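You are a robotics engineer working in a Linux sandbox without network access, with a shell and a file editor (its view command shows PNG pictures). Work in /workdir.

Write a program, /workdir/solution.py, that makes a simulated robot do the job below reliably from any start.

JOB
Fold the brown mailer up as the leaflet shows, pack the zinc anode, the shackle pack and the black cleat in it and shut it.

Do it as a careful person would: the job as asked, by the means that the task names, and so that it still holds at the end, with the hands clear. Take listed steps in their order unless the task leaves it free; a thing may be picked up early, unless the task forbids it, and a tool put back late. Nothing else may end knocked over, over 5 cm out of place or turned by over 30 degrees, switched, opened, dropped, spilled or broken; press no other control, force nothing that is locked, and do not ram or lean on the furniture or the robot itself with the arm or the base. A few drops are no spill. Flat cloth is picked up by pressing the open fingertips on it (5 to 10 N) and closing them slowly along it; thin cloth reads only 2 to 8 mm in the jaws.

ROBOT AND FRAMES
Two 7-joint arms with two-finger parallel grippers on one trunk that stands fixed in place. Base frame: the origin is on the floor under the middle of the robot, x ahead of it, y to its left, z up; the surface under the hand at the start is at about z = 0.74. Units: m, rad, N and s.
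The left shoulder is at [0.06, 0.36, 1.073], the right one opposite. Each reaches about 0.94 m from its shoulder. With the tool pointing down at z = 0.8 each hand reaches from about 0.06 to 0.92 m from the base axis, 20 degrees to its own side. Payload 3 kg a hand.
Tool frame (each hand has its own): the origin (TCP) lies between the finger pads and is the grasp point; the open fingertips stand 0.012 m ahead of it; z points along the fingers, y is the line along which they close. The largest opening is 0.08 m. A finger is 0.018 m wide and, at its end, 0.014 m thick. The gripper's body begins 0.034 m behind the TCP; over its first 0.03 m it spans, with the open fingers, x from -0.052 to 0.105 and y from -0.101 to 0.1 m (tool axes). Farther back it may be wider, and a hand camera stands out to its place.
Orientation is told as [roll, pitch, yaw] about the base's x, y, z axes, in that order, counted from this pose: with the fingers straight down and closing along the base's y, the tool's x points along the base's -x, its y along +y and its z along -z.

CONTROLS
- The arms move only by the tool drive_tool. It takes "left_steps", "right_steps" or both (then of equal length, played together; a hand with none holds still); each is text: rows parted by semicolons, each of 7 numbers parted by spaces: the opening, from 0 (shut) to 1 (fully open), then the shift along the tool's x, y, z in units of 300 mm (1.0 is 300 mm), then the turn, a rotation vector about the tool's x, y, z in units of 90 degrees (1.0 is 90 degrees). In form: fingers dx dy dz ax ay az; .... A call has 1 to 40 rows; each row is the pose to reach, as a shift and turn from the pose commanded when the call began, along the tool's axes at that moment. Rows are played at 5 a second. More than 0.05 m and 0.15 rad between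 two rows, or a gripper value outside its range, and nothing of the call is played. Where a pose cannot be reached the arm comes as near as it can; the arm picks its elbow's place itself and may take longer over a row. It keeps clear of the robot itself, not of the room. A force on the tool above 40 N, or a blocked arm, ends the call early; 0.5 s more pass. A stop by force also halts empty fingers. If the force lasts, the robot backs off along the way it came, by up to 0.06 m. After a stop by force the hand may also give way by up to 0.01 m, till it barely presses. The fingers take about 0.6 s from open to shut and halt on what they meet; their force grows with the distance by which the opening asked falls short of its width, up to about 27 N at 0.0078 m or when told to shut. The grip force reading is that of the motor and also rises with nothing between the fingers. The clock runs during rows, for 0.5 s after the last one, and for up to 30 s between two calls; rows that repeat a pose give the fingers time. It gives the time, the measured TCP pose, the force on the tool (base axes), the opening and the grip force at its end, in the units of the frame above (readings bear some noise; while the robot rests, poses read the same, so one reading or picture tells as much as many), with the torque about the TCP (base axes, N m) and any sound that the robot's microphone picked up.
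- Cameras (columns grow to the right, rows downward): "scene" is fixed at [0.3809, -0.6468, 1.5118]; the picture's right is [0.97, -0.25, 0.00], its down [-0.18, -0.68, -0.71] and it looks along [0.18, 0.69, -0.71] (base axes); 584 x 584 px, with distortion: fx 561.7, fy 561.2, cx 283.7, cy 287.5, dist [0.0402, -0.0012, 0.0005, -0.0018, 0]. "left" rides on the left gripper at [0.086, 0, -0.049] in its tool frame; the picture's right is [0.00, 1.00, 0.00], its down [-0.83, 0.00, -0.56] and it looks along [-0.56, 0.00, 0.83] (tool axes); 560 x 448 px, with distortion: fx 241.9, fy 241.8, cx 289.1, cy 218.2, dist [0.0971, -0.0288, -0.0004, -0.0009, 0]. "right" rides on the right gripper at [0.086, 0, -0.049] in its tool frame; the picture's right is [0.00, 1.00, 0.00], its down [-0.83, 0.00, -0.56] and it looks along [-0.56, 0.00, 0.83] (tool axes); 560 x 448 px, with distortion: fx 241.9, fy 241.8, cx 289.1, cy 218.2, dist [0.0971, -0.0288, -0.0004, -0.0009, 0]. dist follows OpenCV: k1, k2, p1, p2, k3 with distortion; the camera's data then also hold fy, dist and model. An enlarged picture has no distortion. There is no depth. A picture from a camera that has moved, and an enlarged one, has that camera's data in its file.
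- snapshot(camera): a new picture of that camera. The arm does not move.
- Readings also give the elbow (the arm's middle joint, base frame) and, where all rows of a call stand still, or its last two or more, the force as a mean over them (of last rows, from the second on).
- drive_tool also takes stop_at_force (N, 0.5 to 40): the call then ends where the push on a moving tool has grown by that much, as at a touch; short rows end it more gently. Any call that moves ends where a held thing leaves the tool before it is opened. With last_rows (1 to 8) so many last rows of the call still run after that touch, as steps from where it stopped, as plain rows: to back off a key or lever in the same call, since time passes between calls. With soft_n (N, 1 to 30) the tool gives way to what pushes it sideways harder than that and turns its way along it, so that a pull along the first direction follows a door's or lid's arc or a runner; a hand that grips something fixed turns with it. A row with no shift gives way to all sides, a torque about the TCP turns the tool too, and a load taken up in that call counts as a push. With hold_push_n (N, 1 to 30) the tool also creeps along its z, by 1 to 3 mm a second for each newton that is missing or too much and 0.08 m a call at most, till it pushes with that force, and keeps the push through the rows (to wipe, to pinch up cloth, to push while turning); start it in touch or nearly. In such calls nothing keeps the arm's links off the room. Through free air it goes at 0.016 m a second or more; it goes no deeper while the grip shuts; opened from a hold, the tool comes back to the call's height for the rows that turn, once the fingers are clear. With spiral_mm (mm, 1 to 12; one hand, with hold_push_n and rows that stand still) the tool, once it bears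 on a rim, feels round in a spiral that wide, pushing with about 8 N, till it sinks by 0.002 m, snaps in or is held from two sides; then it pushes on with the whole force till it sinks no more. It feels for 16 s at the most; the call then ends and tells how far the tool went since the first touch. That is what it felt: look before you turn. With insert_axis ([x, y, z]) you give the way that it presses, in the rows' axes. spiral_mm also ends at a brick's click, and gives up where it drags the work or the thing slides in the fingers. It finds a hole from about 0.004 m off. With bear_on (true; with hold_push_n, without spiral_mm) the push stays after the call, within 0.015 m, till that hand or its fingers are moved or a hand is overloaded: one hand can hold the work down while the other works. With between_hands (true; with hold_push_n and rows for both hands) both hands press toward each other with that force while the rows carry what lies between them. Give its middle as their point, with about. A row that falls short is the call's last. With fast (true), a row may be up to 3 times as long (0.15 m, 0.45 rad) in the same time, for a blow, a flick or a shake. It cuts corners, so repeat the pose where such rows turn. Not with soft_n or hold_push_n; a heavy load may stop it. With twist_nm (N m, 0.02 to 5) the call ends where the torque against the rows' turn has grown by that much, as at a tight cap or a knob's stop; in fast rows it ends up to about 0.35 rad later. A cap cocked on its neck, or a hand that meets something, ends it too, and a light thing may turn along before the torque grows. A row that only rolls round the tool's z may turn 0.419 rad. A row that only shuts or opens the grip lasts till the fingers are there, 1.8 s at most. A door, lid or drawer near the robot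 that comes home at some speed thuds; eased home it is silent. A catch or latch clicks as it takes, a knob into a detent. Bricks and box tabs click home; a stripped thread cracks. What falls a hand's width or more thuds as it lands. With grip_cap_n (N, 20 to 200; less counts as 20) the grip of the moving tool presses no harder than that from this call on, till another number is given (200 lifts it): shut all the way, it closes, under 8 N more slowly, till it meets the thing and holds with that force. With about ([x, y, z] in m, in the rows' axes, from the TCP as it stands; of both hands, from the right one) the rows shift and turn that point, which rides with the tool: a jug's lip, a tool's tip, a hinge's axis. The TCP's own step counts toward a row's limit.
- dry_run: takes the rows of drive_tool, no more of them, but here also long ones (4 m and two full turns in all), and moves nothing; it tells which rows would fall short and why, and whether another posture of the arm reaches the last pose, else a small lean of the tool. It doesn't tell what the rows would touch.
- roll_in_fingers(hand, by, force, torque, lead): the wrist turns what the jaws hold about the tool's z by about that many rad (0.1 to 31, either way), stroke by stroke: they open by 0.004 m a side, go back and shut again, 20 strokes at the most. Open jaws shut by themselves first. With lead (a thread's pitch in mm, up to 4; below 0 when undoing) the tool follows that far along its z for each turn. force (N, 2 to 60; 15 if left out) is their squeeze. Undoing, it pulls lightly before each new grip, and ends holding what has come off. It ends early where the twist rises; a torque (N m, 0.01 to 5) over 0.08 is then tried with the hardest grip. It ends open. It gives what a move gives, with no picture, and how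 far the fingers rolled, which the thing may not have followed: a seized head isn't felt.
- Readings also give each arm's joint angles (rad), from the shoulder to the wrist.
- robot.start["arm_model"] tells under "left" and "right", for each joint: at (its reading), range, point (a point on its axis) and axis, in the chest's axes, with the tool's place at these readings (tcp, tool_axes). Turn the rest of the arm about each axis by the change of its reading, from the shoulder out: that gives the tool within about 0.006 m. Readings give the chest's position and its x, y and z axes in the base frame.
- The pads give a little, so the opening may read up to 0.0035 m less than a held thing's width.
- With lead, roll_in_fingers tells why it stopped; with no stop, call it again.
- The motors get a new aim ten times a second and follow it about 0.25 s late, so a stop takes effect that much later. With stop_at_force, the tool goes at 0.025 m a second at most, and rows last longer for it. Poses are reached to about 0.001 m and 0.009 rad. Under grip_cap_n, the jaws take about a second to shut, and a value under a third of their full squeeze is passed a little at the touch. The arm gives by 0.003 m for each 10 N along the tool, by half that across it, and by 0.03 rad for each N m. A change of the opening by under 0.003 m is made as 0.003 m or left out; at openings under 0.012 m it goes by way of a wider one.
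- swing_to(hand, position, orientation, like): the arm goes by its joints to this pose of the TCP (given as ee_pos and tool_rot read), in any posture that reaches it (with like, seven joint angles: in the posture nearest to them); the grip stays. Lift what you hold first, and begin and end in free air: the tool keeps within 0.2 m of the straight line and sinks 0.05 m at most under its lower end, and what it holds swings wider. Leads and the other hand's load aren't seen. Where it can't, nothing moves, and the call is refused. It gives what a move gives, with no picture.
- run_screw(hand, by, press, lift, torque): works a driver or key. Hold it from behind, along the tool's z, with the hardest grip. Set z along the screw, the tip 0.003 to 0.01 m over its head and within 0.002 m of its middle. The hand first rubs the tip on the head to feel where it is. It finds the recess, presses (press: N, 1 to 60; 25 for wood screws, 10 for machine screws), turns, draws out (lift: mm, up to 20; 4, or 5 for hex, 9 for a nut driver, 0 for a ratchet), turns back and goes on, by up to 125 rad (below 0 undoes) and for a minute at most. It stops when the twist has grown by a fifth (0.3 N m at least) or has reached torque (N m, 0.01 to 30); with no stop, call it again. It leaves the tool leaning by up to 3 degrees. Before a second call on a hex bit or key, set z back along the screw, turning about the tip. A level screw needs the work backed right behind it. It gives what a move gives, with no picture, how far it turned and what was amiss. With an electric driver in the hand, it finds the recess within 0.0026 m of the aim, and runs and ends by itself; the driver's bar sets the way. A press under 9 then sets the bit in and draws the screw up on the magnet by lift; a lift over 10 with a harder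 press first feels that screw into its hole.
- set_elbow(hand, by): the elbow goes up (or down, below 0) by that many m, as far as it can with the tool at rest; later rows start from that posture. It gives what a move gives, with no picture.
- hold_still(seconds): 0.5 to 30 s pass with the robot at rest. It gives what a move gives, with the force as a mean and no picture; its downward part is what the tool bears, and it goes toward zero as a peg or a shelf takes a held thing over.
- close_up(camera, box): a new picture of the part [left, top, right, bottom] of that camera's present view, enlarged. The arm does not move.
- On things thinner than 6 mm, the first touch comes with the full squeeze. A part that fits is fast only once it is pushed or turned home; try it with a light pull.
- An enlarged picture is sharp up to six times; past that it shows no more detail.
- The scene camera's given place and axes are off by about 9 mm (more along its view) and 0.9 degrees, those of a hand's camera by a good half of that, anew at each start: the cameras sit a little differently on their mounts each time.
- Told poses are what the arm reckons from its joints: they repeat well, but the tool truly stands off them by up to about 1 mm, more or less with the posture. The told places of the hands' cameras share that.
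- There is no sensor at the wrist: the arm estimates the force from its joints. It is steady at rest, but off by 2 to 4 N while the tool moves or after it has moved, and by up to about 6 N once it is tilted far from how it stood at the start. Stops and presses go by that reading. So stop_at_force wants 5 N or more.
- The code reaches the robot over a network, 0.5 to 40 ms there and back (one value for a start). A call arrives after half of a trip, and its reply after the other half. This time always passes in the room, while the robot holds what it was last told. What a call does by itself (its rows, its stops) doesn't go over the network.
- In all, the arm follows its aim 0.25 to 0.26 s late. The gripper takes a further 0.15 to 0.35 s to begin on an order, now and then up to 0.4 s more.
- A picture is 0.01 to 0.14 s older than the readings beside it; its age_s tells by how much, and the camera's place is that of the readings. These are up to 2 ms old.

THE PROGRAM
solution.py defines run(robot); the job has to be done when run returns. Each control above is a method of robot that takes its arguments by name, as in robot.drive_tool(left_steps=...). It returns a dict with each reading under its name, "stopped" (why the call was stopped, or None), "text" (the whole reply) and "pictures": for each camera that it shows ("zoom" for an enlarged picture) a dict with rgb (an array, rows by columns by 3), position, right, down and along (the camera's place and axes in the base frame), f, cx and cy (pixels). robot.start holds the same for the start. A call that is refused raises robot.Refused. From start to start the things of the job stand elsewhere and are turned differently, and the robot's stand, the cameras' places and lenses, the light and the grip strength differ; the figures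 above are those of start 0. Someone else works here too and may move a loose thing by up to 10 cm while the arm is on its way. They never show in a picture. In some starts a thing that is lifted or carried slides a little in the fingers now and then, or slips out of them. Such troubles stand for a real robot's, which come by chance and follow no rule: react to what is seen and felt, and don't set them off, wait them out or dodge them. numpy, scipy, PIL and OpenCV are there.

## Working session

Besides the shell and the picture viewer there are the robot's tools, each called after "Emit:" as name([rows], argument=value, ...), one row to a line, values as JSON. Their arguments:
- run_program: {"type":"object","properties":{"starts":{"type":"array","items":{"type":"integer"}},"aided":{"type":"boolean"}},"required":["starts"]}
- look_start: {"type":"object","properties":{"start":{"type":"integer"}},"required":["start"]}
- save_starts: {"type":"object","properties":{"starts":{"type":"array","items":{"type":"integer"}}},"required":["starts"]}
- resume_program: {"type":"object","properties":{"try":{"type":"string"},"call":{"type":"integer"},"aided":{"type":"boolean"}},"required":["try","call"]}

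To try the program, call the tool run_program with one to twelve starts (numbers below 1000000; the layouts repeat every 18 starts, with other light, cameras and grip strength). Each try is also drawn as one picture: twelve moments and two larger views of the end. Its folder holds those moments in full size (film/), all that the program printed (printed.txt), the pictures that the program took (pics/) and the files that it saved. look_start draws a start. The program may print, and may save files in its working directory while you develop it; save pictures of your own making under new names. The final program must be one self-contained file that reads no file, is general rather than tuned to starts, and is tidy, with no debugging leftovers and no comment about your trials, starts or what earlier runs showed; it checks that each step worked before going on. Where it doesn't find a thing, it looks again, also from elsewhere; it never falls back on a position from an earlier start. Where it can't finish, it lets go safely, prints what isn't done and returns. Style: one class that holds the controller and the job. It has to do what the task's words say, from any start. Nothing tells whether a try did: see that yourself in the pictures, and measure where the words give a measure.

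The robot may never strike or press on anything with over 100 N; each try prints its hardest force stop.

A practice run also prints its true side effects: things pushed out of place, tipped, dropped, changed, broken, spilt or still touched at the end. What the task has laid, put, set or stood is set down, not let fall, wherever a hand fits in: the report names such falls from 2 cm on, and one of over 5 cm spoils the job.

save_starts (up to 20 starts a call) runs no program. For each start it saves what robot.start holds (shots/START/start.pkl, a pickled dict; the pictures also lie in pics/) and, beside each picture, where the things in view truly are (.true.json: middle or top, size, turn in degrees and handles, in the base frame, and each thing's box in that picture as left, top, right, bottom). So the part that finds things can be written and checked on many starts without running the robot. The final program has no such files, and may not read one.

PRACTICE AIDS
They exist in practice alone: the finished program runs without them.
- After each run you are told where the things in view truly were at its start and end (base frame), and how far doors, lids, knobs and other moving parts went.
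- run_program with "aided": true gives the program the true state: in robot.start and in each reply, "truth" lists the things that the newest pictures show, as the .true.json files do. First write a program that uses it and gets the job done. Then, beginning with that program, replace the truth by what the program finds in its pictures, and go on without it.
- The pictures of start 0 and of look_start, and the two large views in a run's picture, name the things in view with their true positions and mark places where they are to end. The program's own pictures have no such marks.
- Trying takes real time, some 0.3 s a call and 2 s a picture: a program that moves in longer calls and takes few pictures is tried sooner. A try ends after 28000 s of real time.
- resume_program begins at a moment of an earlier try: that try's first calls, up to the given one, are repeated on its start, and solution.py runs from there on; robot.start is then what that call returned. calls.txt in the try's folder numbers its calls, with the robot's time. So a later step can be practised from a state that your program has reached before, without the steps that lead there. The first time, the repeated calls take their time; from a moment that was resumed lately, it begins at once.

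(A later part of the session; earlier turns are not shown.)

```bash
cd /workdir; cat src/a_vision.py
```

```text
    # Seeing

    def eye(self, side, place, height, yaw):
        """The pose that puts the hand's camera this high above a place."""
        return self.aim(np.r_[place, self.table + height], yaw, 20, 0, self.pose[side][6], (0.086, 0, -0.049))

    def look(self, side, *poses):
        self.go(side, *poses, poses[-1], poses[-1])
        picture = self.call("snapshot", camera=NAME[side])["pictures"][NAME[side]]
        return dict(picture, side=side, log=np.log(cv2.GaussianBlur(picture["rgb"].astype(np.float32), (0, 0), 0.7) + 10))

    def project(self, view, points, mount=None):
        """The pixels of these points, and which of them are in the picture and clear of the fingers."""
        mount = (mount or self.mount)[view["side"]]
        local = (points - np.array(view["position"])) @ np.array([view["right"], view["down"], view["along"]]).T
        local += np.cross(mount[:3], local) + mount[3:]
        x, y = np.moveaxis(local[..., :2] / np.maximum(local[..., 2:], 0.01), -1, 0)
        k1, k2, p1, p2, k3 = view["dist"]
        r = np.minimum(x * x + y * y, 2.5)
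        scale = 1 + r * (k1 + r * (k2 + r * k3))
        column = view["cx"] + view["f"] * (x * scale + 2 * p1 * x * y + p2 * (r + 2 * x * x))
        row = view["cy"] + view["fy"] * (y * scale + 2 * p2 * x * y + p1 * (r + 2 * y * y))
        return np.stack([column, row], -1), (column > 1) & (column < view["rgb"].shape[1] - 2) & (row > 1) & (y < 0.24)

    def sample(self, view, tint, points):
        """A weighted sum of the log colours at a grid of points; NaN where they are not seen."""
        pixels, seen = self.project(view, points)
        values = cv2.remap(view["log"] @ np.float32(tint), pixels.astype(np.float32), None, cv2.INTER_LINEAR)
        return np.where(seen, values, np.float32(np.nan))

    def grid(self, xs, ys, height):
        return np.stack(np.broadcast_arrays(xs[:, None], ys[None, :], self.table + height), -1)

    def search(self, view, shape, middle, reach, yaws):
        """The best score (1 at most) and place [x, y, yaw] of a shape within reach [dx, dy] of middle."""
        cell = shape.inside * 0.6
        pairs = [(edge[:2] - shape.inside * edge[2:], edge[:2] + shape.outside * edge[2:]) for edge in shape.edges[::1 + len(shape.edges) // 64]]
        pairs += [(np.add(spot, (0, aside)), spot) for spot in shape.spots for aside in (-0.008, 0.008)] * 2
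        pad, (nx, ny) = int(np.linalg.norm(pairs, axis=2).max() / cell) + 2, (np.array(reach) / cell).astype(int)
        xs, ys = (centre + cell * np.arange(-n - pad, n + pad + 1) for centre, n in zip(middle, (nx, ny)))
        top = self.sample(view, shape.tint, self.grid(xs, ys, shape.height)) / shape.contrast
        best = 0.0, np.r_[middle, 0]
        for yaw in yaws:
            score = 0
            for pair in pad + np.rint(np.array(pairs) @ spin(yaw)[:2, :2].T / cell).astype(int):
                inner, outer = (top[i:i + 2 * nx + 1, j:j + 2 * ny + 1] for i, j in pair)
                score += np.nan_to_num(np.tanh(inner - outer))
            i, j = np.unravel_index(score.argmax(), score.shape)
            best = max(best, (score[i, j] / len(pairs), np.array([xs[pad + i], ys[pad + j], yaw])), key=lambda found: found[0])
        return best

    def outline(self, shape, place):
        """The points and normals of a shape that lies at place [x, y, yaw]."""
        turn = spin(place[2])[:, :2].T
        return shape.edges[:, :2] @ turn + [*place[:2], self.table + shape.height], shape.edges[:, 2:] @ turn

    def offsets(self, view, shape, place, reach):
        """How far outward each point of the outline really is; NaN where no edge shows."""
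        points, normals = self.outline(shape, place)
        steps = np.arange(-reach - 0.002, reach + 0.00201, 0.00025)
        profiles = self.sample(view, shape.tint, points[:, None] + steps[:, None] * normals[:, None])
        drops = cv2.blur(np.nan_to_num(profiles[:, :-16] - profiles[:, 16:]), (5, 1))
        clear = (drops.max(axis=1) > 0.35 * shape.contrast) & ~np.isnan(profiles).any(axis=1)
        return np.where(clear, steps[8:-8][drops.argmax(axis=1)], np.nan)

    def fit(self, views, shape, place, reaches, calibrate=False):
        """Draw the outline onto the edges in the views; with calibrate, also correct the cameras' mounts.
        Gives the share of the outline that lies on an edge in the best view, and the place."""
        def unpack(values):
            return values[:3] * [1, 1, 200], dict(zip(NAME, values[3:].reshape(2, 6))) if calibrate else self.mount

        def misfit(values):
            place, mount = unpack(values)
            points = self.outline(shape, place)[0]
            return np.concatenate([((self.project(view, points[clear], mount)[0] - pixels) * across).sum(axis=1)
                                   for view, clear, pixels, across in marks] + [values[3:] * 100])

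        values = np.r_[np.divide(place, [1, 1, 200]), np.ravel(list(self.mount.values())) if calibrate else []]
        for reach in reaches:
            marks, (points, normals) = [], self.outline(shape, place)
            for view in views:
                offsets = self.offsets(view, shape, place, reach)
                clear = ~np.isnan(offsets)
                edge = (points + offsets[:, None] * normals)[clear]
                pixels = self.project(view, edge)[0]
                along = self.project(view, edge + np.cross([0, 0, 0.001], normals[clear]))[0] - pixels
                marks.append((view, clear, pixels, along[:, ::-1] * [1, -1] / np.linalg.norm(along, axis=1, keepdims=True)))
            if sum(mark[1].sum() for mark in marks) < 8:
                return 0.0, place
            values = least_squares(misfit, values, loss="soft_l1", f_scale=0.4, x_scale=0.001).x
            place, self.mount = unpack(values)
        return max(np.mean(np.abs(self.offsets(view, shape, place, 0.004)) < 0.002) for view in views), place

    def tour(self):
        """Pictures of the whole work place, from three sides with each hand."""
        views = []
        for side in (RIGHT, LEFT):
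            self.reset(side, 0)
            for x, y, yaw in ((0.47, 0.14, 0), (0.58, -0.02, 90), (0.69, 0.14, 180)):
                views.append(self.look(side, self.eye(side, (x, 0.04 - side * y), 0.41, side * yaw)))
            self.retire(side, lift=0)
        return views

    def boundary(self, views, xs, ys, axis):
        """Where the blue mat begins, going along xs (axis 0) or ys (axis 1)."""
        blue = np.moveaxis([self.sample(view, (-1, 0, 1), self.grid(xs, ys, 0)) for view in views], axis + 1, 0)
        rise = np.nan_to_num(np.tanh((blue[6:] - blue[:-6]) / 0.3)).sum(axis=(1, 2))
        return (xs, ys)[axis][3 + np.convolve(rise, np.ones(5), "same").argmax()]

    def spot(self, name, views):
        """Search the bench for an item."""
        middle, reach = (self.edge + 0.26, np.mean(self.mat)), (0.25, np.ptp(self.mat) / 2 + 0.1)
        score, place = max((self.search(view, SHAPES[name], middle, reach, range(0, 180, 10)) for view in views), key=lambda found: found[0])
        self.note("spot %s %.2f %s" % (name, score, place))
        if score < 0.55:
            raise Failure(f"the {name} was not found")
        self.places[name] = place

    def survey(self):
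        """Find the blank, correct the cameras' mounts on it, and find the bench's edge, the mat and the items."""
        views = self.tour()
        place = max((self.search(view, BLANK, (0.58, 0.04), (0.26, 0.3), range(-180, 180, 5)) for view in views), key=lambda found: found[0])[1]
        share, place = self.fit(views, BLANK, place, (0.018, 0.008, 0.004, 0.003), calibrate=True)
        if share < 0.5:
            raise Failure("the blank was not found")
        self.centre, self.yaw = place[:2], wrap(place[2])
        self.edge = self.boundary(views, np.arange(0.24, 0.55, 0.001), np.arange(-0.35, 0.45, 0.004), 0)
        xs = self.edge + np.arange(0.02, 0.38, 0.004)
        self.mat = [self.boundary(views, xs, -side * np.arange(0.62, 0.15, -0.002), 1) for side in (RIGHT, LEFT)]
        self.lane = np.clip(np.mean(self.mat), -0.02, 0.05)
        self.note("survey %.2f edge %.4f mat %s mounts %s %s" % (share, self.edge, np.round(self.mat, 3), *(1e3 * m for m in self.mount.values())))
        for name in ITEMS:
            self.spot(name, views)

    def locate(self, shape):
        """Find the mailer again, with both hands out of the way before and after. Gives the picture."""
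        for aside, height in ((0, 0.38), (0.08, 0.43), (-0.08, 0.43)):
            over = self.point(aside, 0.07 if shape is BLANK else -0.03, 0)[:2]
            view = self.look(RIGHT, self.eye(RIGHT, over, height, (self.yaw + 135) % 180 - 45))
            place = self.search(view, shape, self.centre, (0.13, 0.13), self.yaw + np.arange(-48, 49, 4))[1]
            share, place = self.fit([view], shape, place, (0.008, 0.004, 0.003))
            if share > 0.6:
                self.centre, self.yaw = place[:2], wrap(place[2])
                self.note("located %.2f" % share)
                self.go(RIGHT, self.rest(RIGHT))
                return view
        raise Failure("the mailer was not found")
```

```bash
cd /workdir; cat src/b_fold.py
```

```text
    # Sliding and turning the mailer

    def edge_place(self):
        """Where the base's middle belongs for the front wall to overhang the bench."""
        return np.array([self.edge + 0.082, self.lane])

    def route(self, goal, turn, outline):
        """The places (centre, yaw) through a turn that ends at goal; they keep near the robot, far from the leaflet."""
        places = []
        for angle in np.linspace(0, turn, int(abs(turn) / 5) + 2):
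            axes = spin(self.yaw + angle)
            centre = np.array([max(STAND + 0.04, self.edge - 0.07) - (outline @ axes[0, :2]).min(), goal[1] - axes[1, 1] * 0.05])
            share = np.clip(abs(turn - angle) / 40, 0, 1)
            places.append((share * centre + (1 - share) * goal, self.yaw + angle))
        return places

    def hooks(self, centre, yaw, corner, flips, play, height):
        """Each hand with one fingertip on a side flap and the other just lower, in the corner between flap and ear."""
        poses = {}
        for side in NAME:
            su, sv = -side * np.array(corner)
            hook = sv * (-1) ** flips[side]
            point = np.r_[centre, self.table + CARD + height] + spin(yaw) @ [su * (0.149 + play), sv * (0.025 + play), 0]
            poses[side] = self.aim(point, yaw + 180 * flips[side], 0, -hook * 2.1, 0.03 / 0.08, (0, -hook * 0.015, TIP))
        return poses

    def plan_stroke(self, goal, turn):
        """The longest part of a turn that the hands can make from two opposite corners."""
        way = [(self.centre, self.yaw), *self.route(goal, turn, OUTLINE)]
        options = []
        for corner in ((1, 1), (1, -1), (-1, 1), (-1, -1)):
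            for left, right in itertools.product(range(-3, 3), range(-2, 4)):
                flips, count, room = {LEFT: left, RIGHT: right}, 0, 1.0
                for place in way:
                    poses = self.hooks(*place, corner, flips, 0, 0)
                    spread = poses[LEFT][1] - poses[RIGHT][1]
                    limit = max(self.edge + 0.41, place[0][0] + (OUTLINE @ spin(place[1])[0, :2]).max() + 0.015)
                    if spread < -0.02 or not all(self.reaches(side, poses[side], limit) for side in NAME):
                        break
                    count, room = count + 1, min(room, spread)
                options.append((count + room, corner, flips, way[:count]))
        corner, flips, way = max(options, key=lambda option: option[0])[1:]
        if len(way) < 2:
            raise Failure("the blank is out of reach")
        return corner, flips, way

    def square_up(self):
        """Slide the flat blank until its front wall faces the robot and overhangs the bench."""
        goal = self.edge_place()
        for attempt in range(8):
            turn = wrap(-90 - self.yaw)
            if abs(turn) < 4 and abs(self.centre[0] - goal[0]) < 0.006 and abs(self.centre[1] - goal[1]) < 0.03:
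                return
            corner, flips, way = self.plan_stroke(goal, turn)
            self.approach(self.hooks(*way[0], corner, flips, 0.005, 0.01), 0)
            tips = [self.hooks(*way[0], corner, flips, 0.005, height) for height in (0.002, -0.002)]
            try:
                self.move({side: [tip[side] for tip in tips] for side in NAME}, step=0.002)
                tips = [self.hooks(*place, corner, flips, 0.001, -0.002) for place in way]
                self.move({side: [tip[side] for tip in tips] for side in NAME}, step=0.014)
                self.centre, self.yaw = way[-1]
            except Bump:
                pass
            self.move({side: self.shifted(side, (0, 0, 0.012)) for side in NAME}, step=0.004)
            self.retire(LEFT, RIGHT)
            self.locate(BLANK)
        raise Failure("the blank could not be brought to the bench's edge")

    def wall_grip(self, side, yaw, opening):
        return self.aim(self.point(0, -0.054, 0.038), yaw, opening=opening)

    def carry(self, side, turn, goal, outline):
        """Turn the mailer on the bench by its standing front wall, taking a new grip where the wrist runs out."""
        heading = self.yaw + turn
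        while abs(heading - self.yaw) > 0.5:
            turn = heading - self.yaw
            options = [self.yaw + 180 * k for k in range(-3, 4)]
            options = [(np.clip(side * (yaw + turn), -62, 228) * side - yaw, yaw) for yaw in options if -66 <= side * yaw <= 232]
            part, yaw = max(options, key=lambda option: abs(option[0]))
            self.approach({side: self.wall_grip(side, yaw, 0.6)})
            self.go(side, self.wall_grip(side, yaw, 0.6), step=0.02)
            self.pinch(side, "front wall")
            path, first = [], self.yaw
            for centre, turned in self.route(goal, turn, outline)[1:]:
                if abs(turned - first) < abs(part) + 0.1:
                    self.centre, self.yaw = centre, turned
                    path.append(self.wall_grip(side, yaw + turned - first, 0))
            self.go(side, *path, step=0.016)
            self.grip(side, 0.6)
            self.note("carried")
            self.retire(side)
        self.yaw = wrap(self.yaw)

    # Walls

    def raise_front_wall(self):
        def push(angle, radius=0.052):
            turn = np.radians(angle)
            return self.at(RIGHT, 0.05, -0.054 - radius * np.cos(turn) - 0.0015 * np.sin(turn),
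                           CARD / 2 + radius * np.sin(turn) - 0.0015 * np.cos(turn),
                           np.interp(angle, [0, 120], [180, 170]), np.interp(angle, [0, 60], [33, 48]), tool=(0.008, 0, TIP))

        self.approach({RIGHT: push(-15, 0.075)}, 0.06)
        self.go(RIGHT, push(-15, 0.075), push(-22, 0.058), step=0.012)
        hold = self.at(LEFT, 0.035, 0.02, CARD, 0, 41, 0, 0.9, tool=(-0.007, 0, TIP))
        self.approach({LEFT: hold}, 0.02)
        self.press(LEFT, hold)
        self.note("under")
        for a in (25, 65, 105, 145):
            self.go(RIGHT, *[push(angle) for angle in np.linspace(a - 40, a, 9)], step=0.008)
            self.note("front %d" % a)
            self.ang["Fw"] = a
        self.wait(14)
        self.note("held")
        self.ang["Fw"] = 80
        self.go(RIGHT, *[push(angle) for angle in range(125, 60, -10)], push(65, 0.07), step=0.02)
        self.note("front done")
        self.go(LEFT, self.shifted(LEFT, (0, 0, 0.015)), step=0.005)
        self.retire(LEFT)
        self.retire(RIGHT, lift=0.03)

    def raise_back_wall(self):
        hold = self.aim(self.point(0.19, 0, CARD), self.yaw - 180, -20, 0, 0.8, (0.007, 0, TIP))
        self.approach({LEFT: hold}, 0.02)
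        self.press(LEFT, hold)

        def push(angle, radius):
            turn = np.radians(angle)
            point = self.point(-0.04, 0.054 + radius * np.cos(turn) + 0.0015 * np.sin(turn),
                               CARD / 2 + radius * np.sin(turn) - 0.0015 * np.cos(turn))
            return self.aim(point, self.yaw + 115, np.interp(angle, [0, 90], [33, 50]), tool=(0.008, 0, TIP))

        self.approach({RIGHT: push(-1, 0.236)}, 0.03)
        self.go(RIGHT, push(-7, 0.236), push(-9, 0.208), step=0.012)
        self.note("under")
        reach = lambda angle: np.interp(angle, [100, 135], [0.208, 0.12])
        for a in (22, 52, 82, 112, 142):
            self.go(RIGHT, *[push(angle, reach(angle)) for angle in np.linspace(a - 30, a, 9)], step=0.015)
            self.note("back %d" % a)
            self.ang["Bw"] = a
        self.wait(12)
        self.note("held")
        self.ang["Bw"] = 80
        self.go(RIGHT, *[push(angle, reach(angle)) for angle in range(125, 50, -10)], push(50, 0.25), step=0.03)
        self.note("back done")
        self.retire(RIGHT)
        self.go(LEFT, self.shifted(LEFT, (0, 0, 0.015)), step=0.005)
        self.retire(LEFT)

    # Ears and sides: one hand holds the front wall while the other works

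    def wall_hold(self, side, opening=0.0, back=0.0):
        return self.at(side, 0.054, -0.054, 0.045, 90, -40, 0, opening, (0, 0, TIP + back))

    def hold_wall(self, side):
        self.approach({side: self.wall_hold(side, 0.55, 0.04)}, 0.03)
        self.go(side, self.wall_hold(side, 0.55, 0.04), self.wall_hold(side, 0.55), step=0.015)
        self.pinch(side, "front wall")

    def let_go_wall(self, side):
        self.grip(side, 0.55)
        self.go(side, self.wall_hold(side, 0.55, 0.04), step=0.015)
        self.retire(side)

    def ear_contact(self, side, end, hinge, angle, radius, height, gap, *hand, **fingers):
        """A hand against the outside of the front (end -1) or back (end 1) ear, whose hinge lies at v = hinge."""
        turn = np.radians(angle)
        u, v = 0.09 + radius * np.cos(turn), hinge - end * radius * np.sin(turn)
        return self.against(self.at(side, u, v, height, *hand), self.point(side * u, v, 0.052),
                            self.direction(side, np.sin(turn), end * np.cos(turn), 0), np.array([0, 0, 1.0]), gap, **fingers)

    def front_ear(self, side, angle, gap=0.0):
        return self.ear_contact(side, -1, -0.054, angle, np.interp(angle, [0, 90], [0.04, 0.036]), 0.035, gap, 0)

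    def back_ear(self, side, angle, gap=0.0):
        """The open jaws straddle the ear and turn with it, which keeps the gripper clear of the lid's wing."""
        opening = np.interp(angle, [75, 120], [0.9, 0.6])
        hand = (np.interp(angle, [0, 15, 100], [90, 85, 5]), np.interp(angle, [60, 100], [-34, -25]),
                np.interp(angle, [0, 15, 30, 60, 100], [-7, 1, 12, 19, 25]), opening, (0, -0.04 * opening, TIP))
        return self.ear_contact(side, 1, np.interp(angle, [30, 100], [0.055, 0.06]), angle, 0.04, 0.033, gap, *hand, fingers=(-side,))

    def fold_ears(self, side):
        start = self.back_ear(side, 0, 0.023)
        self.approach({side: self.backed(start, 0.04)}, 0.03)
        for name, push, start in (("Be", self.back_ear, start), ("Fe", self.front_ear, self.front_ear(side, 0, 0.007))):
            self.go(side, self.backed(start, 0.04))
            self.go(side, start, push(side, 0), step=0.01)
            self.note("behind")
            for a in (30, 60, 90, 120, 150):
                self.go(side, *[push(side, angle) for angle in np.linspace(a - 30, a, 5)], step=0.008)
                self.note("ear %d" % a)
            self.wait(4)
            self.go(side, *[push(side, angle) for angle in (130, 110, 90)], push(side, 85, 0.008), step=0.015)
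            self.ang["LR"[side > 0] + name] = 85
            self.go(side, self.backed(self.pose[side], 0.055), *[self.backed(push(side, angle), 0.07) for angle in (60, 30, 0) if name == "Be"])
            self.note("ear done")
        self.retire(side)

    def lid_hold(self, side, angle, opening=0.0, back=0.0, press=0.0):
        """The jaws on the lid's upper corner, with the back wall standing at this angle."""
        pose = self.at(side, 0.078, 0.054, 0.142 - press, 90, -50, 0, opening, (0, 0, TIP + back))
        return swung(pose, self.point(0, 0.054, CARD / 2), self.direction(1, -1, 0, 0), 90 - angle)

    def hold_lid(self, side):
        """Change the grip from the front wall to the lid, and stand the back wall upright with it."""
        self.grip(side, 0.55)
        self.go(side, self.wall_hold(side, 0.55, 0.05), self.lid_hold(side, 76, 1, 0.07))
        self.go(side, self.lid_hold(side, 76, 1), step=0.02)
        self.note("at lid")
        self.pinch(side, "lid")
        self.note("lid gripped %.4f" % self.gap(side))
        self.go(side, *[self.lid_hold(side, angle, press=0.0035) for angle in (76, 80, 84, 87, 90)], step=0.008)
        self.ang["Bw"] = 90
        self.note("upright")

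    def flap_push(self, side, angle, yaw=90, radius=None):
        turn, pitch = np.radians(angle), -25 * (yaw / 90) ** 2
        radius = radius or np.interp(angle, [45, 90], [0.12, 0.106])
        u, w = 0.0935 + radius * np.cos(turn), CARD / 2 + radius * np.sin(turn)
        pose = self.at(side, u, np.interp(yaw, [0, 90], [-0.004, -0.033]), w, yaw, pitch, tool=(-0.0075 * yaw / 90, 0, TIP))
        if angle < 70:
            return pose
        along = self.direction(side, np.cos(turn), 0, np.sin(turn))
        return self.against(pose, self.point(side * 0.0935, 0, 0) + 0.131 * along, self.direction(side, np.sin(turn), 0, -np.cos(turn)), along)

    def roll_push(self, side, angle, outer):
        """One finger against the inner wall, folded over by this angle; the other one at u = outer."""
        turn = np.radians(angle)
        along, normal = np.array([-np.sin(turn), 0, np.cos(turn)]), np.array([np.cos(turn), 0, np.sin(turn)])
        hinge = np.array([0.0935 - 0.007 * np.sin(turn / 2), 0, 0.0639 + 0.007 * np.cos(turn / 2)])
        u, _, w = hinge + 0.042 * along + CARD / 2 * normal
        pad = u + np.interp(angle, [75, 105], [0.0125, 0])
        opening = max(outer - pad, 0)
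        return self.at(side, pad + opening / 2, np.interp(angle, [0, 60], [-0.004, -0.012]), w, 0, 0, 0, opening / 0.08)

    def lift_flap(self, side):
        other = -side
        hold, crease = self.pose[other], self.point(0, 0.054, 0)
        self.go(other, *[swung(hold, crease, self.direction(1, -1, 0, 0), angle) for angle in (6, 12, 18, 24)], step=0.01)
        self.note("tilted")
        self.approach({side: self.flap_push(side, 2, radius=0.155)}, 0.05)
        self.go(side, self.flap_push(side, 3, radius=0.155), self.flap_push(side, 3.5), step=0.012)
        self.note("under")
        self.go(side, *[self.flap_push(side, angle) for angle in range(8, 41, 4)], step=0.01)
        self.note("flap 40")
        self.go(other, *[swung(hold, crease, self.direction(1, -1, 0, 0), angle) for angle in (18, 12, 6, 0)], step=0.01)
        self.note("level")

    def swing_flap(self, side, first, last):
        self.go(side, *[self.flap_push(side, angle) for angle in np.linspace(first, last, 10)], step=0.012)
        self.note("flap %d" % last)

    def roll_side(self, side):
        self.swing_flap(side, 40, 70)
        self.go(side, *[self.flap_push(side, np.interp(yaw, [55, 90], [90, 70]), yaw) for yaw in np.linspace(90, 0, 13)])
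        self.note("turned")
        self.go(side, *[self.roll_push(side, angle, np.interp(angle, [105, 130], [0.108, 0.097])) for angle in range(0, 161, 5)], step=0.006)
        self.note("rolled")

        self.seat(side)
        self.retire(side, lift=0.02)
        self.note("side done")

    def seat(self, side):
        """Close on the double wall just short of clamping it, and press it down till its two tabs click home."""
        def jaws(w, gap, u=0.0903):
            return self.at(side, u, -0.012, w, 0, opening=gap / 0.08)

        def note(tag):
            self.note("%s g%.4f z%.4f %.0fN" % (tag, self.gap(side), self.read(side, "ee_pos")[2] - 0.752, self.read(side, "gripper_force")))

        self.clicks = 0
        gap = 0.0101
        for attempt in range(6):
            try:
                self.go(side, jaws(0.028, 0.02, 0.087), step=0.002)
                note("eased")
                self.go(side, jaws(0.028, gap + 0.004, 0.0885))
                self.go(side, jaws(0.028, gap))
                note("closed")
                self.go(side, jaws(0.024, gap), step=0.002)
                note("lower")
                self.go(side, jaws(0.018, gap), step=0.002)
                note("pressed")
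            except Bump:
                note("bump")
            if self.clicks >= 2:
                break
            gap += np.clip(0.0099 - self.gap(side), -0.0006, 0.0006) - 0.0003
        self.grip(side, 0.035 / 0.08)
        self.sync(side)
        self.go(side, jaws(0.08, 0.035), step=0.02)
        if self.clicks < 2:
            raise Failure("a side wall did not lock")

    def let_go_lid(self, side):
        self.go(side, self.lid_hold(side, 89, 0.4))
        self.go(side, self.lid_hold(side, 89, 0.4, 0.06), step=0.02)
        self.retire(side, lift=0.02)
```

```bash
cd /workdir; cat src/c_pack.py src/c_run.py src/dev.py; cat tools/mk.sh
```

```text
    # The items

    def grasp(self, name, place):
        """The hand and its pose for an item; the hand turns a little askew where that keeps it over free bench."""
        side = LEFT if place[1] > self.lane else RIGHT
        options = []
        for askew, flip in itertools.product((0, -15, 15, -28, 28), range(-3, 4)):
            pose = self.aim([*place[:2], self.table + 0.006], place[2] + askew + 180 * flip, opening=(ITEMS[name].width + 0.036) / 0.08, tool=(-0.008, 0, TIP))
            x, y = (HAND @ attitude(pose)[:2, :2].T + pose[:2]).T
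            crowding = np.max([0 * x, x - self.edge - 0.41, y - self.mat[1] - 0.06, self.mat[0] - 0.06 - y,
                               self.standing * np.minimum(0.15 - np.abs(y - self.centre[1]), 0.09 - np.abs(x - self.centre[0]))])
            if -75 <= side * pose[3] <= 185:
                options.append((crowding + abs(askew) * 0.0003 + abs(pose[3] - side * 40) * 0.00001, pose))
        return side, min(options, key=lambda option: option[0])[1]

    def find(self, name):
        """Look at an item from right above, and search the bench if it is gone. The hand stays over it."""
        shape, busy = SHAPES[name], None
        for attempt in range(5):
            expected = self.places[name]
            side, pose = self.grasp(name, expected)
            if busy != side:
                if busy:
                    self.retire(busy, lift=0)
                self.reset(side, pose[3])
            view = self.look(side, self.eye(side, expected[:2], 0.29, pose[3]))
            score, place = self.search(view, shape, expected[:2], (0.13, 0.13), range(0, 180, 6))
            busy = side
            if score < 0.55:
                self.retire(side, lift=0)
                self.spot(name, self.tour())
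                busy = None
                continue
            self.places[name] = place = self.fit([view], shape, place, (0.005, 0.003))[1]
            self.note("found %s %.2f %s" % (name, score, place))
            if np.linalg.norm(place[:2] - expected[:2]) < 0.035 and self.grasp(name, place)[0] == side:
                return self.grasp(name, place)
        raise Failure(f"the {name} was not found")

    def check_held(self, side, name):
        if not -0.004 < self.gap(side) - ITEMS[name].held < 0.005:
            raise Failure(f"the {name} is not in the jaws")

    def pick(self, name):
        side, pose = self.find(name)
        self.go(side, pose + [0, 0, 0.12, 0, 0, 0, 0], pose + [0, 0, 0.04, 0, 0, 0, 0], pose + [0, 0, 0.018, 0, 0, 0, 0])
        if self.go(side, pose, step=0.005, stop_at_force=12):
            raise Failure(f"the fingers met something at the {name}")
        self.grip(side, 0)
        self.note("gripped %.4f" % self.gap(side))
        self.check_held(side, name)
        self.go(side, self.shifted(side, (0, 0, 0.028)), step=0.012)
        self.check_held(side, name)
        return side

    def clearance(self, name, place):
        """How far an item at this place keeps from the mailer's way, from the hands' work and from the other items."""
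        corners = np.multiply([(-1, -1), (1, -1), (1, 1), (-1, 1)], ITEMS[name][:2]) / 2 @ spin(place[2])[:2, :2].T + place[:2]
        outline = OUTLINE @ spin(self.yaw)[:2, :2].T
        slide = cv2.convexHull(np.float32([*(outline + self.centre), *(outline + self.route(self.edge_place(), wrap(-90 - self.yaw), OUTLINE)[0][0])]))
        aside = np.abs(corners[:, 1] - self.lane).min()
        return min(aside - 0.26, max(aside - 0.355, WORK - 0.062 - corners[:, 0].max(), corners[:, 0].min() - WORK + 0.004),
                   *(-cv2.pointPolygonTest(slide, tuple(corner), True) - 0.012 for corner in corners),
                   *(np.linalg.norm(place[:2] - other[:2]) - 0.06 for key, other in self.places.items() if key != name))

    def park(self, name):
        """Set an item aside if it lies in the way."""
        place = self.places[name]
        if self.clearance(name, place) > 0:
            return
        side = self.pick(name)
        spots = [np.array([self.edge + x, y, 0]) for x in np.arange(0.06, 0.37, 0.01) for y in self.lane - side * np.arange(0.29, 0.4, 0.01)
                 if y == self.lane - side * 0.29 or self.mat[0] + 0.03 < y < self.mat[1] - 0.03]
        others = [other[:2] for key, other in self.places.items() if key != name]
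        spot = max(spots, key=lambda spot: min(self.clearance(name, spot), np.linalg.norm(others - spot[:2], axis=1).min() - 0.085, 0.015)
                   - 0.01 * np.linalg.norm(spot[:2] - place[:2]))
        pose = self.aim([*spot[:2], self.table + 0.0075], 0, tool=(-0.008, 0, TIP))
        self.go(side, pose + [0, 0, 0.028, 0, 0, 0, 0], step=0.025)
        self.check_held(side, name)
        self.go(side, pose, step=0.006, stop_at_force=8)
        self.places[name] = spot
        self.grip(side, (self.gap(side) + 0.025) / 0.08)
        self.note("parked %s %s" % (name, spot))
        self.retire(side)

    def pack(self, name):
        side = self.pick(name)
        u, out = side * ITEMS[name].u, self.shifted(side)
        out[1] = self.centre[1] - side * max(0.26, abs(out[1] - self.centre[1]))
        self.go(side, out, self.at(side, 0.26, -0.03, 0.034, 0), self.at(side, 0.22, -0.02, 0.09, 0), step=0.03)
        self.check_held(side, name)
        self.go(side, self.at(side, u, -0.012, 0.09, 0), self.at(side, u, -0.003, 0.075, 0), self.at(side, u, -0.003, 0.03, 0), step=0.02)
        self.go(side, self.at(side, u, -0.003, 0.0205, 0), step=0.004)
        self.note("lowered %.4f" % self.gap(side))
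        self.check_held(side, name)
        self.grip(side, (self.gap(side) + 0.008) / 0.08)
        self.go(side, self.shifted(side, (0, 0, 0.03)), self.shifted(side, (-0.02, 0, 0.07)), step=0.02)
        self.retire(side, lift=0.0)

    # The lid

    def tuck_hold(self, side, opening=0.0, back=0.0):
        """The jaws on the tuck from above, across the middle, so that they are near the other hand's wing."""
        return self.at(side, -0.03, 0.054, 0.191, 90, -8, 0, opening, (0, 0, TIP + back))

    def hold_tuck(self, side):
        self.approach({side: self.tuck_hold(side, 0.6, 0.05)}, 0.0)
        self.go(side, self.tuck_hold(side, 0.6), step=0.025)
        self.pinch(side, "tuck")
        self.note("tuck held")

    def wing_push(self, side, angle, gap=0.0):
        """The front finger against the wing, folded by this angle; the rear finger stays behind the lid."""
        turn, edge = np.radians(angle), 0.012 * (angle < 90)
        along, normal = self.direction(side, np.cos(turn), -np.sin(turn), 0), self.direction(side, np.sin(turn), np.cos(turn), 0)
        hinge = self.point(side * 0.082, 0.054, 0.128)
        pose = self.aim(hinge + (0.034 + edge) * along, side * 90 + wrap(self.yaw + 90), -65, 0, 0.65, (-0.0075, side * (0.026 + edge), TIP))
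        return self.against(pose, hinge + 0.053 * along, normal, along, gap, (side,))

    def fold_wing(self, side):
        """Swing the wing round and squeeze it nearly flat on the lid, so that it springs back to a right angle."""
        start = self.wing_push(side, 0, 0.012)
        self.approach({side: self.backed(start, 0.04)}, 0.0)
        self.go(side, start, step=0.025)
        self.note("behind")
        for a in (45, 90, 135):
            self.go(side, *[self.wing_push(side, angle) for angle in np.linspace(a - 45, a, 7)], step=0.008)
            self.note("wing %d" % a)
            self.ang["LR"[side > 0] + "lidwg"] = a
        self.go(side, self.at(side, 0.059, 0.0554 - 0.0055, 0.128, 90, -65, 0, 0.011 / 0.08, (-0.0075, 0, TIP)))
        self.ang["LR"[side > 0] + "lidwg"] = 160
        self.wait(4)
        self.note("flat %.4f" % self.gap(side))
        self.go(side, self.wing_push(side, 135))
        self.ang["LR"[side > 0] + "lidwg"] = 92
        self.go(side, *[self.wing_push(side, angle) for angle in (120, 105, 90)], self.backed(self.wing_push(side, 90), 0.04), step=0.012)
        self.note("wing done")

    def hold_box(self, side):
        pose = self.at(side, 0.089, 0, 0.0692, 90, -40, 0, 0.65, (-0.0075, 0, TIP))
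        self.go(side, self.backed(pose, 0.03))
        self.press(side, pose, 0.004)
        self.note("box held")

    def fold_tuck(self, side):
        def grip(angle, opening=0.0, back=0.0):
            pose = self.at(side, 0.02, 0.054, 0.192, 90, 8, 0, opening, (0, 0, TIP + back))
            return swung(pose, self.point(0, 0.054, 0.1694), self.direction(1, 1, 0, 0), angle)

        self.grip(side, 0.5)
        self.go(side, self.tuck_hold(side, 0.5, 0.015), grip(0, 0.5, 0.01), grip(0, 0.5), step=0.02)
        self.pinch(side, "tuck")
        self.go(side, *[grip(angle) for angle in range(5, 86, 5)], step=0.01)
        self.ang["tuck"] = 85
        self.wait(2)
        self.note("tuck bent")
        self.go(side, *[grip(angle) for angle in (75, 65, 55, 48)], step=0.01)
        self.ang["tuck"] = 48
        self.grip(side, 0.35)
        self.go(side, grip(48, 0.35, 0.05), step=0.025)
        self.note("tuck done")

    def straddle(self, side, lid, tuck, gap=0.0):
        """The open jaws across the corner between lid and tuck, holding them folded by these angles."""
        first, second = np.radians(lid), np.radians(lid + tuck)
        crease = np.array([0, 0.054 - 0.1055 * np.sin(first), 0.0639 + 0.1055 * np.cos(first)])
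        along, normal = np.array([0, -np.sin(second), np.cos(second)]), np.array([0, np.cos(second), np.sin(second)])
        lean = max(lid + np.degrees(np.arcsin(0.73 * np.sin(np.radians(tuck)))) - 90, -25)
        pose = self.at(side, *crease + 0.035 * along, 90, 0, -lean, 0.05 / 0.08, (0, 0.025, TIP))
        return self.against(pose, self.point(*crease + 0.055 * along), self.direction(1, *normal), self.direction(1, *along), gap, (side,))

    def lid_push(self, side, lid):
        """The rear finger on the lid, the front one clear of its edge."""
        turn = np.radians(lid)
        return self.at(side, 0, 0.054 - 0.056 * np.sin(turn), 0.0639 + CARD / 2 + 0.056 * np.cos(turn), 90, 0, 0, 0.9, (0, -0.036, TIP))

    def lower_lid(self, side):
        start = self.straddle(side, 0, 45, 0.008)
        self.go(side, self.backed(self.straddle(side, 0, 45, 0.008), 0.04) + [-0.03, 0, 0.03, 0, 0, 0, 0], self.backed(start, 0.03))
        self.go(side, start, step=0.015)
        self.note("over tuck")
        last = 0
        for lid in (9, 18, 28, 36, 42, 48, 56, 65):
            tuck = lambda lid: np.interp(lid, [0, 18, 28, 42, 48], [45, 63, 75, 108, 121])
            self.ang.update(lid=lid, tuck=tuck(lid))
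            self.go(side, *[self.straddle(side, angle, tuck(angle)) for angle in np.linspace(last, lid, 4)[1:]], step=0.007)
            last = lid
            self.note("lid %d" % lid)
        for lid in (70, 80, 90):
            self.ang.update(lid=lid, tuck=np.interp(lid, [68, 90], [100, 90]))
            self.go(side, self.lid_push(side, lid), step=0.005)
            self.note("shut %d" % lid)
        self.wait(3)
        edge = self.at(side, 0.035, -0.046, 0.0653, 90)
        self.go(side, self.shifted(side, (0, 0, 0.02)), edge + [0, 0, 0.02, 0, 0, 0, 0], step=0.02)
        self.note("lifted")
        self.press(side, edge, 0.002)
        self.wait(6)
        self.note("pressed")
        self.go(side, self.shifted(side, (0, 0, 0.02)), step=0.01)
        self.note("shut")

    def shut(self):
        self.hold_tuck(LEFT)
        self.fold_wing(RIGHT)
        self.grip(LEFT, 0.6)
        self.go(LEFT, self.tuck_hold(LEFT, 0.6, 0.05), step=0.025)
        self.retire(LEFT, RIGHT, lift=0.0)
        self.hold_tuck(RIGHT)
        self.fold_wing(LEFT)
        self.hold_box(LEFT)
        self.fold_tuck(RIGHT)
        self.lower_lid(RIGHT)
        self.go(LEFT, self.shifted(LEFT, (0, 0, 0.02)), step=0.005)
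        self.retire(LEFT, RIGHT)

    # The job

    def release(self):
        """Let go of everything and bring both hands to their resting places."""
        for side in NAME:
            self.sync(side)
            if np.linalg.norm(self.pose[side][:3] - self.rest(side)[:3]) > 0.01:
                try:
                    self.grip(side, min(1.0, (self.gap(side) + 0.025) / 0.08))
                    self.sync(side)
                    self.go(side, self.backed(self.pose[side], 0.06), step=0.015)
                    self.retire(side, lift=0.03)
                except Bump:
                    self.go(side, self.shifted(side, (0, 0, 0.1)))

    def persist(self, step, *arguments, tries=3):
        """Do a step, and begin it anew with free hands if it fails."""
        for attempt in range(1, tries + 1):
            try:
                return step(*arguments)
            except Failure as failure:
                self.note("RETRY %s" % failure)
                if attempt == tries:
                    raise
                self.release()

    def fold_walls(self):
        self.square_up()
        self.raise_front_wall()
        self.locate(FLAPS)
        self.carry(LEFT, 70 - self.yaw, np.array([max(0.262, self.edge - 0.13) + 0.281, self.lane]), OUTLINE[[2, 3, 4, 5, 8, 9, 10, 11]])
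        self.locate(FLAPS)
        self.raise_back_wall()
        self.standing = True
        self.locate(FLAPS)
        self.carry(RIGHT, -90 - self.yaw, np.array([WORK, self.lane]), OUTLINE[[2, 3, 8, 9]])
        self.locate(FLAPS)

    def fold_sides(self):
        self.hold_wall(LEFT)
        self.fold_ears(RIGHT)
        self.let_go_wall(LEFT)
        self.hold_wall(RIGHT)
        self.fold_ears(LEFT)
        self.lift_flap(LEFT)
        self.swing_flap(LEFT, 40, 90)
        self.wait(2)
        self.swing_flap(LEFT, 85, 38)
        self.hold_lid(RIGHT)
        self.roll_side(LEFT)
        self.let_go_lid(RIGHT)
        self.locate(RIGHT_FLAP)
        self.hold_wall(LEFT)
        self.lift_flap(RIGHT)
        self.roll_side(RIGHT)
        self.let_go_wall(LEFT)
        self.locate(RIM)

    def work(self):
        self.move({side: self.rest(side) for side in NAME})
        self.persist(self.survey)
        for name in ITEMS:
            self.persist(self.park, name)
        self.fold_walls()
        self.fold_sides()
        for name in ITEMS:
            self.persist(self.pack, name, tries=4)
        self.locate(RIM)
        self.shut()
        self.locate(RIM)


SHORT = {'right':'R','left':'L','front':'F','back':'B','wall':'w','ear':'e','outer':'o','inner':'i','top':'t','lid':'lid','wing':'wg','tuck':'tuck','flap':''}
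np.set_printoptions(precision=3, suppress=True, linewidth=200)
class Dev(MailerJob):
    def __init__(s, robot):
        s.lines = []; s.n = 0; s.th = {}; s.now = {}
        MailerJob.__init__(s, robot)
        s.keep(robot.start)
    def keep(s, r):
        s.now = {t["name"]: t for t in r.get("truth", []) or []}
        s.th.update(s.now)
    def call(s, control, **kw):
        s.n += 1
        r = MailerJob.call(s, control, **kw); s.keep(r)
        snd = [l for l in r['text'].split('\n') if 'sound' in l.lower() or 'click' in l or 'thud' in l or 'heard' in l]
        if r.get('stopped') or 'out of reach' in r['text'] or snd:
            s.log('#%d !!' % s.n, (r.get('stopped') or '')[:110], [l[:250] for l in r['text'].split('\n') if 'out of reach' in l] or '', snd or '')
        return r
    def move(s, paths, step=0.045, **o):
        r = MailerJob.move(s, paths, step, **o)
        for h in paths:
            e = s.read(h, 'ee_pos') - s.pose[h][:3]
            if np.linalg.norm(e) > 0.0025: s.log('#%d off %s' % (s.n, NAME[h]), (e * 1e3).round(1), s.read(h, 'force'))
        return r
    def snap(s, *cams):
        for c in cams: s.call('snapshot', camera=c)
    def log(s, *a): s.lines.append(' '.join(str(x) for x in a))
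    def note(s, tag, joints=False):
        a = ' '.join(''.join(SHORT[w] for w in n.split()[2:]) + '=%.0f' % t['now'] for n, t in sorted(s.now.items()) if 'now' in t and 'mailer' in n and abs(t['now']) > 1.4)
        b = s.now.get('brown mailer')
        if b is None or s.centre is None: b = ''
        else: b = 'd(%.1f %.1f %.0f) %.1f t%s' % (*((np.array(b['centre']) - np.r_[s.centre, 0.741]) * 1e3 @ spin(s.yaw)), wrap(b['yaw'] - s.yaw), b['tilt'])
        for n in ITEMS:
            if n in tag and n in s.now: a = 'true %s %s' % (s.now[n]['centre'], s.now[n]['yaw'] % 180)
        if tag.startswith(('located', 'survey')): b += ' at %s %.1f' % (s.centre, s.yaw)
        f = ' '.join('%s(%.0f %.0f %.0f)' % (NAME[h][0], *s.read(h, 'force')) for h in NAME)
        s.log('#%d %s t%.0f %s | %s | %s' % (s.n, tag, s.reading['time_s'], a, b, f), *([s.read(h, 'joint angles').round(1) for h in NAME] if joints else []))
def run(robot):
    d = Dev(robot)
    try: job(d)
    except Failure as e:
        d.log('FAILED', e); d.snap('scene', 'left', 'right'); d.note('end', True)
    except Exception:
        import traceback; d.log(traceback.format_exc())
    finally:
        d.log('STATE', dict(edge=d.edge, lane=d.lane, mat=d.mat, mount={k: v.round(5).tolist() for k, v in d.mount.items()}))
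        open('log.txt', 'w').write('\n'.join(d.lines) + '\n')
cd /workdir; cat src/[a-c]_*.py src/dev.py > solution.py; cat >> solution.py; python3 -c "import ast;ast.parse(open('solution.py').read())"
```

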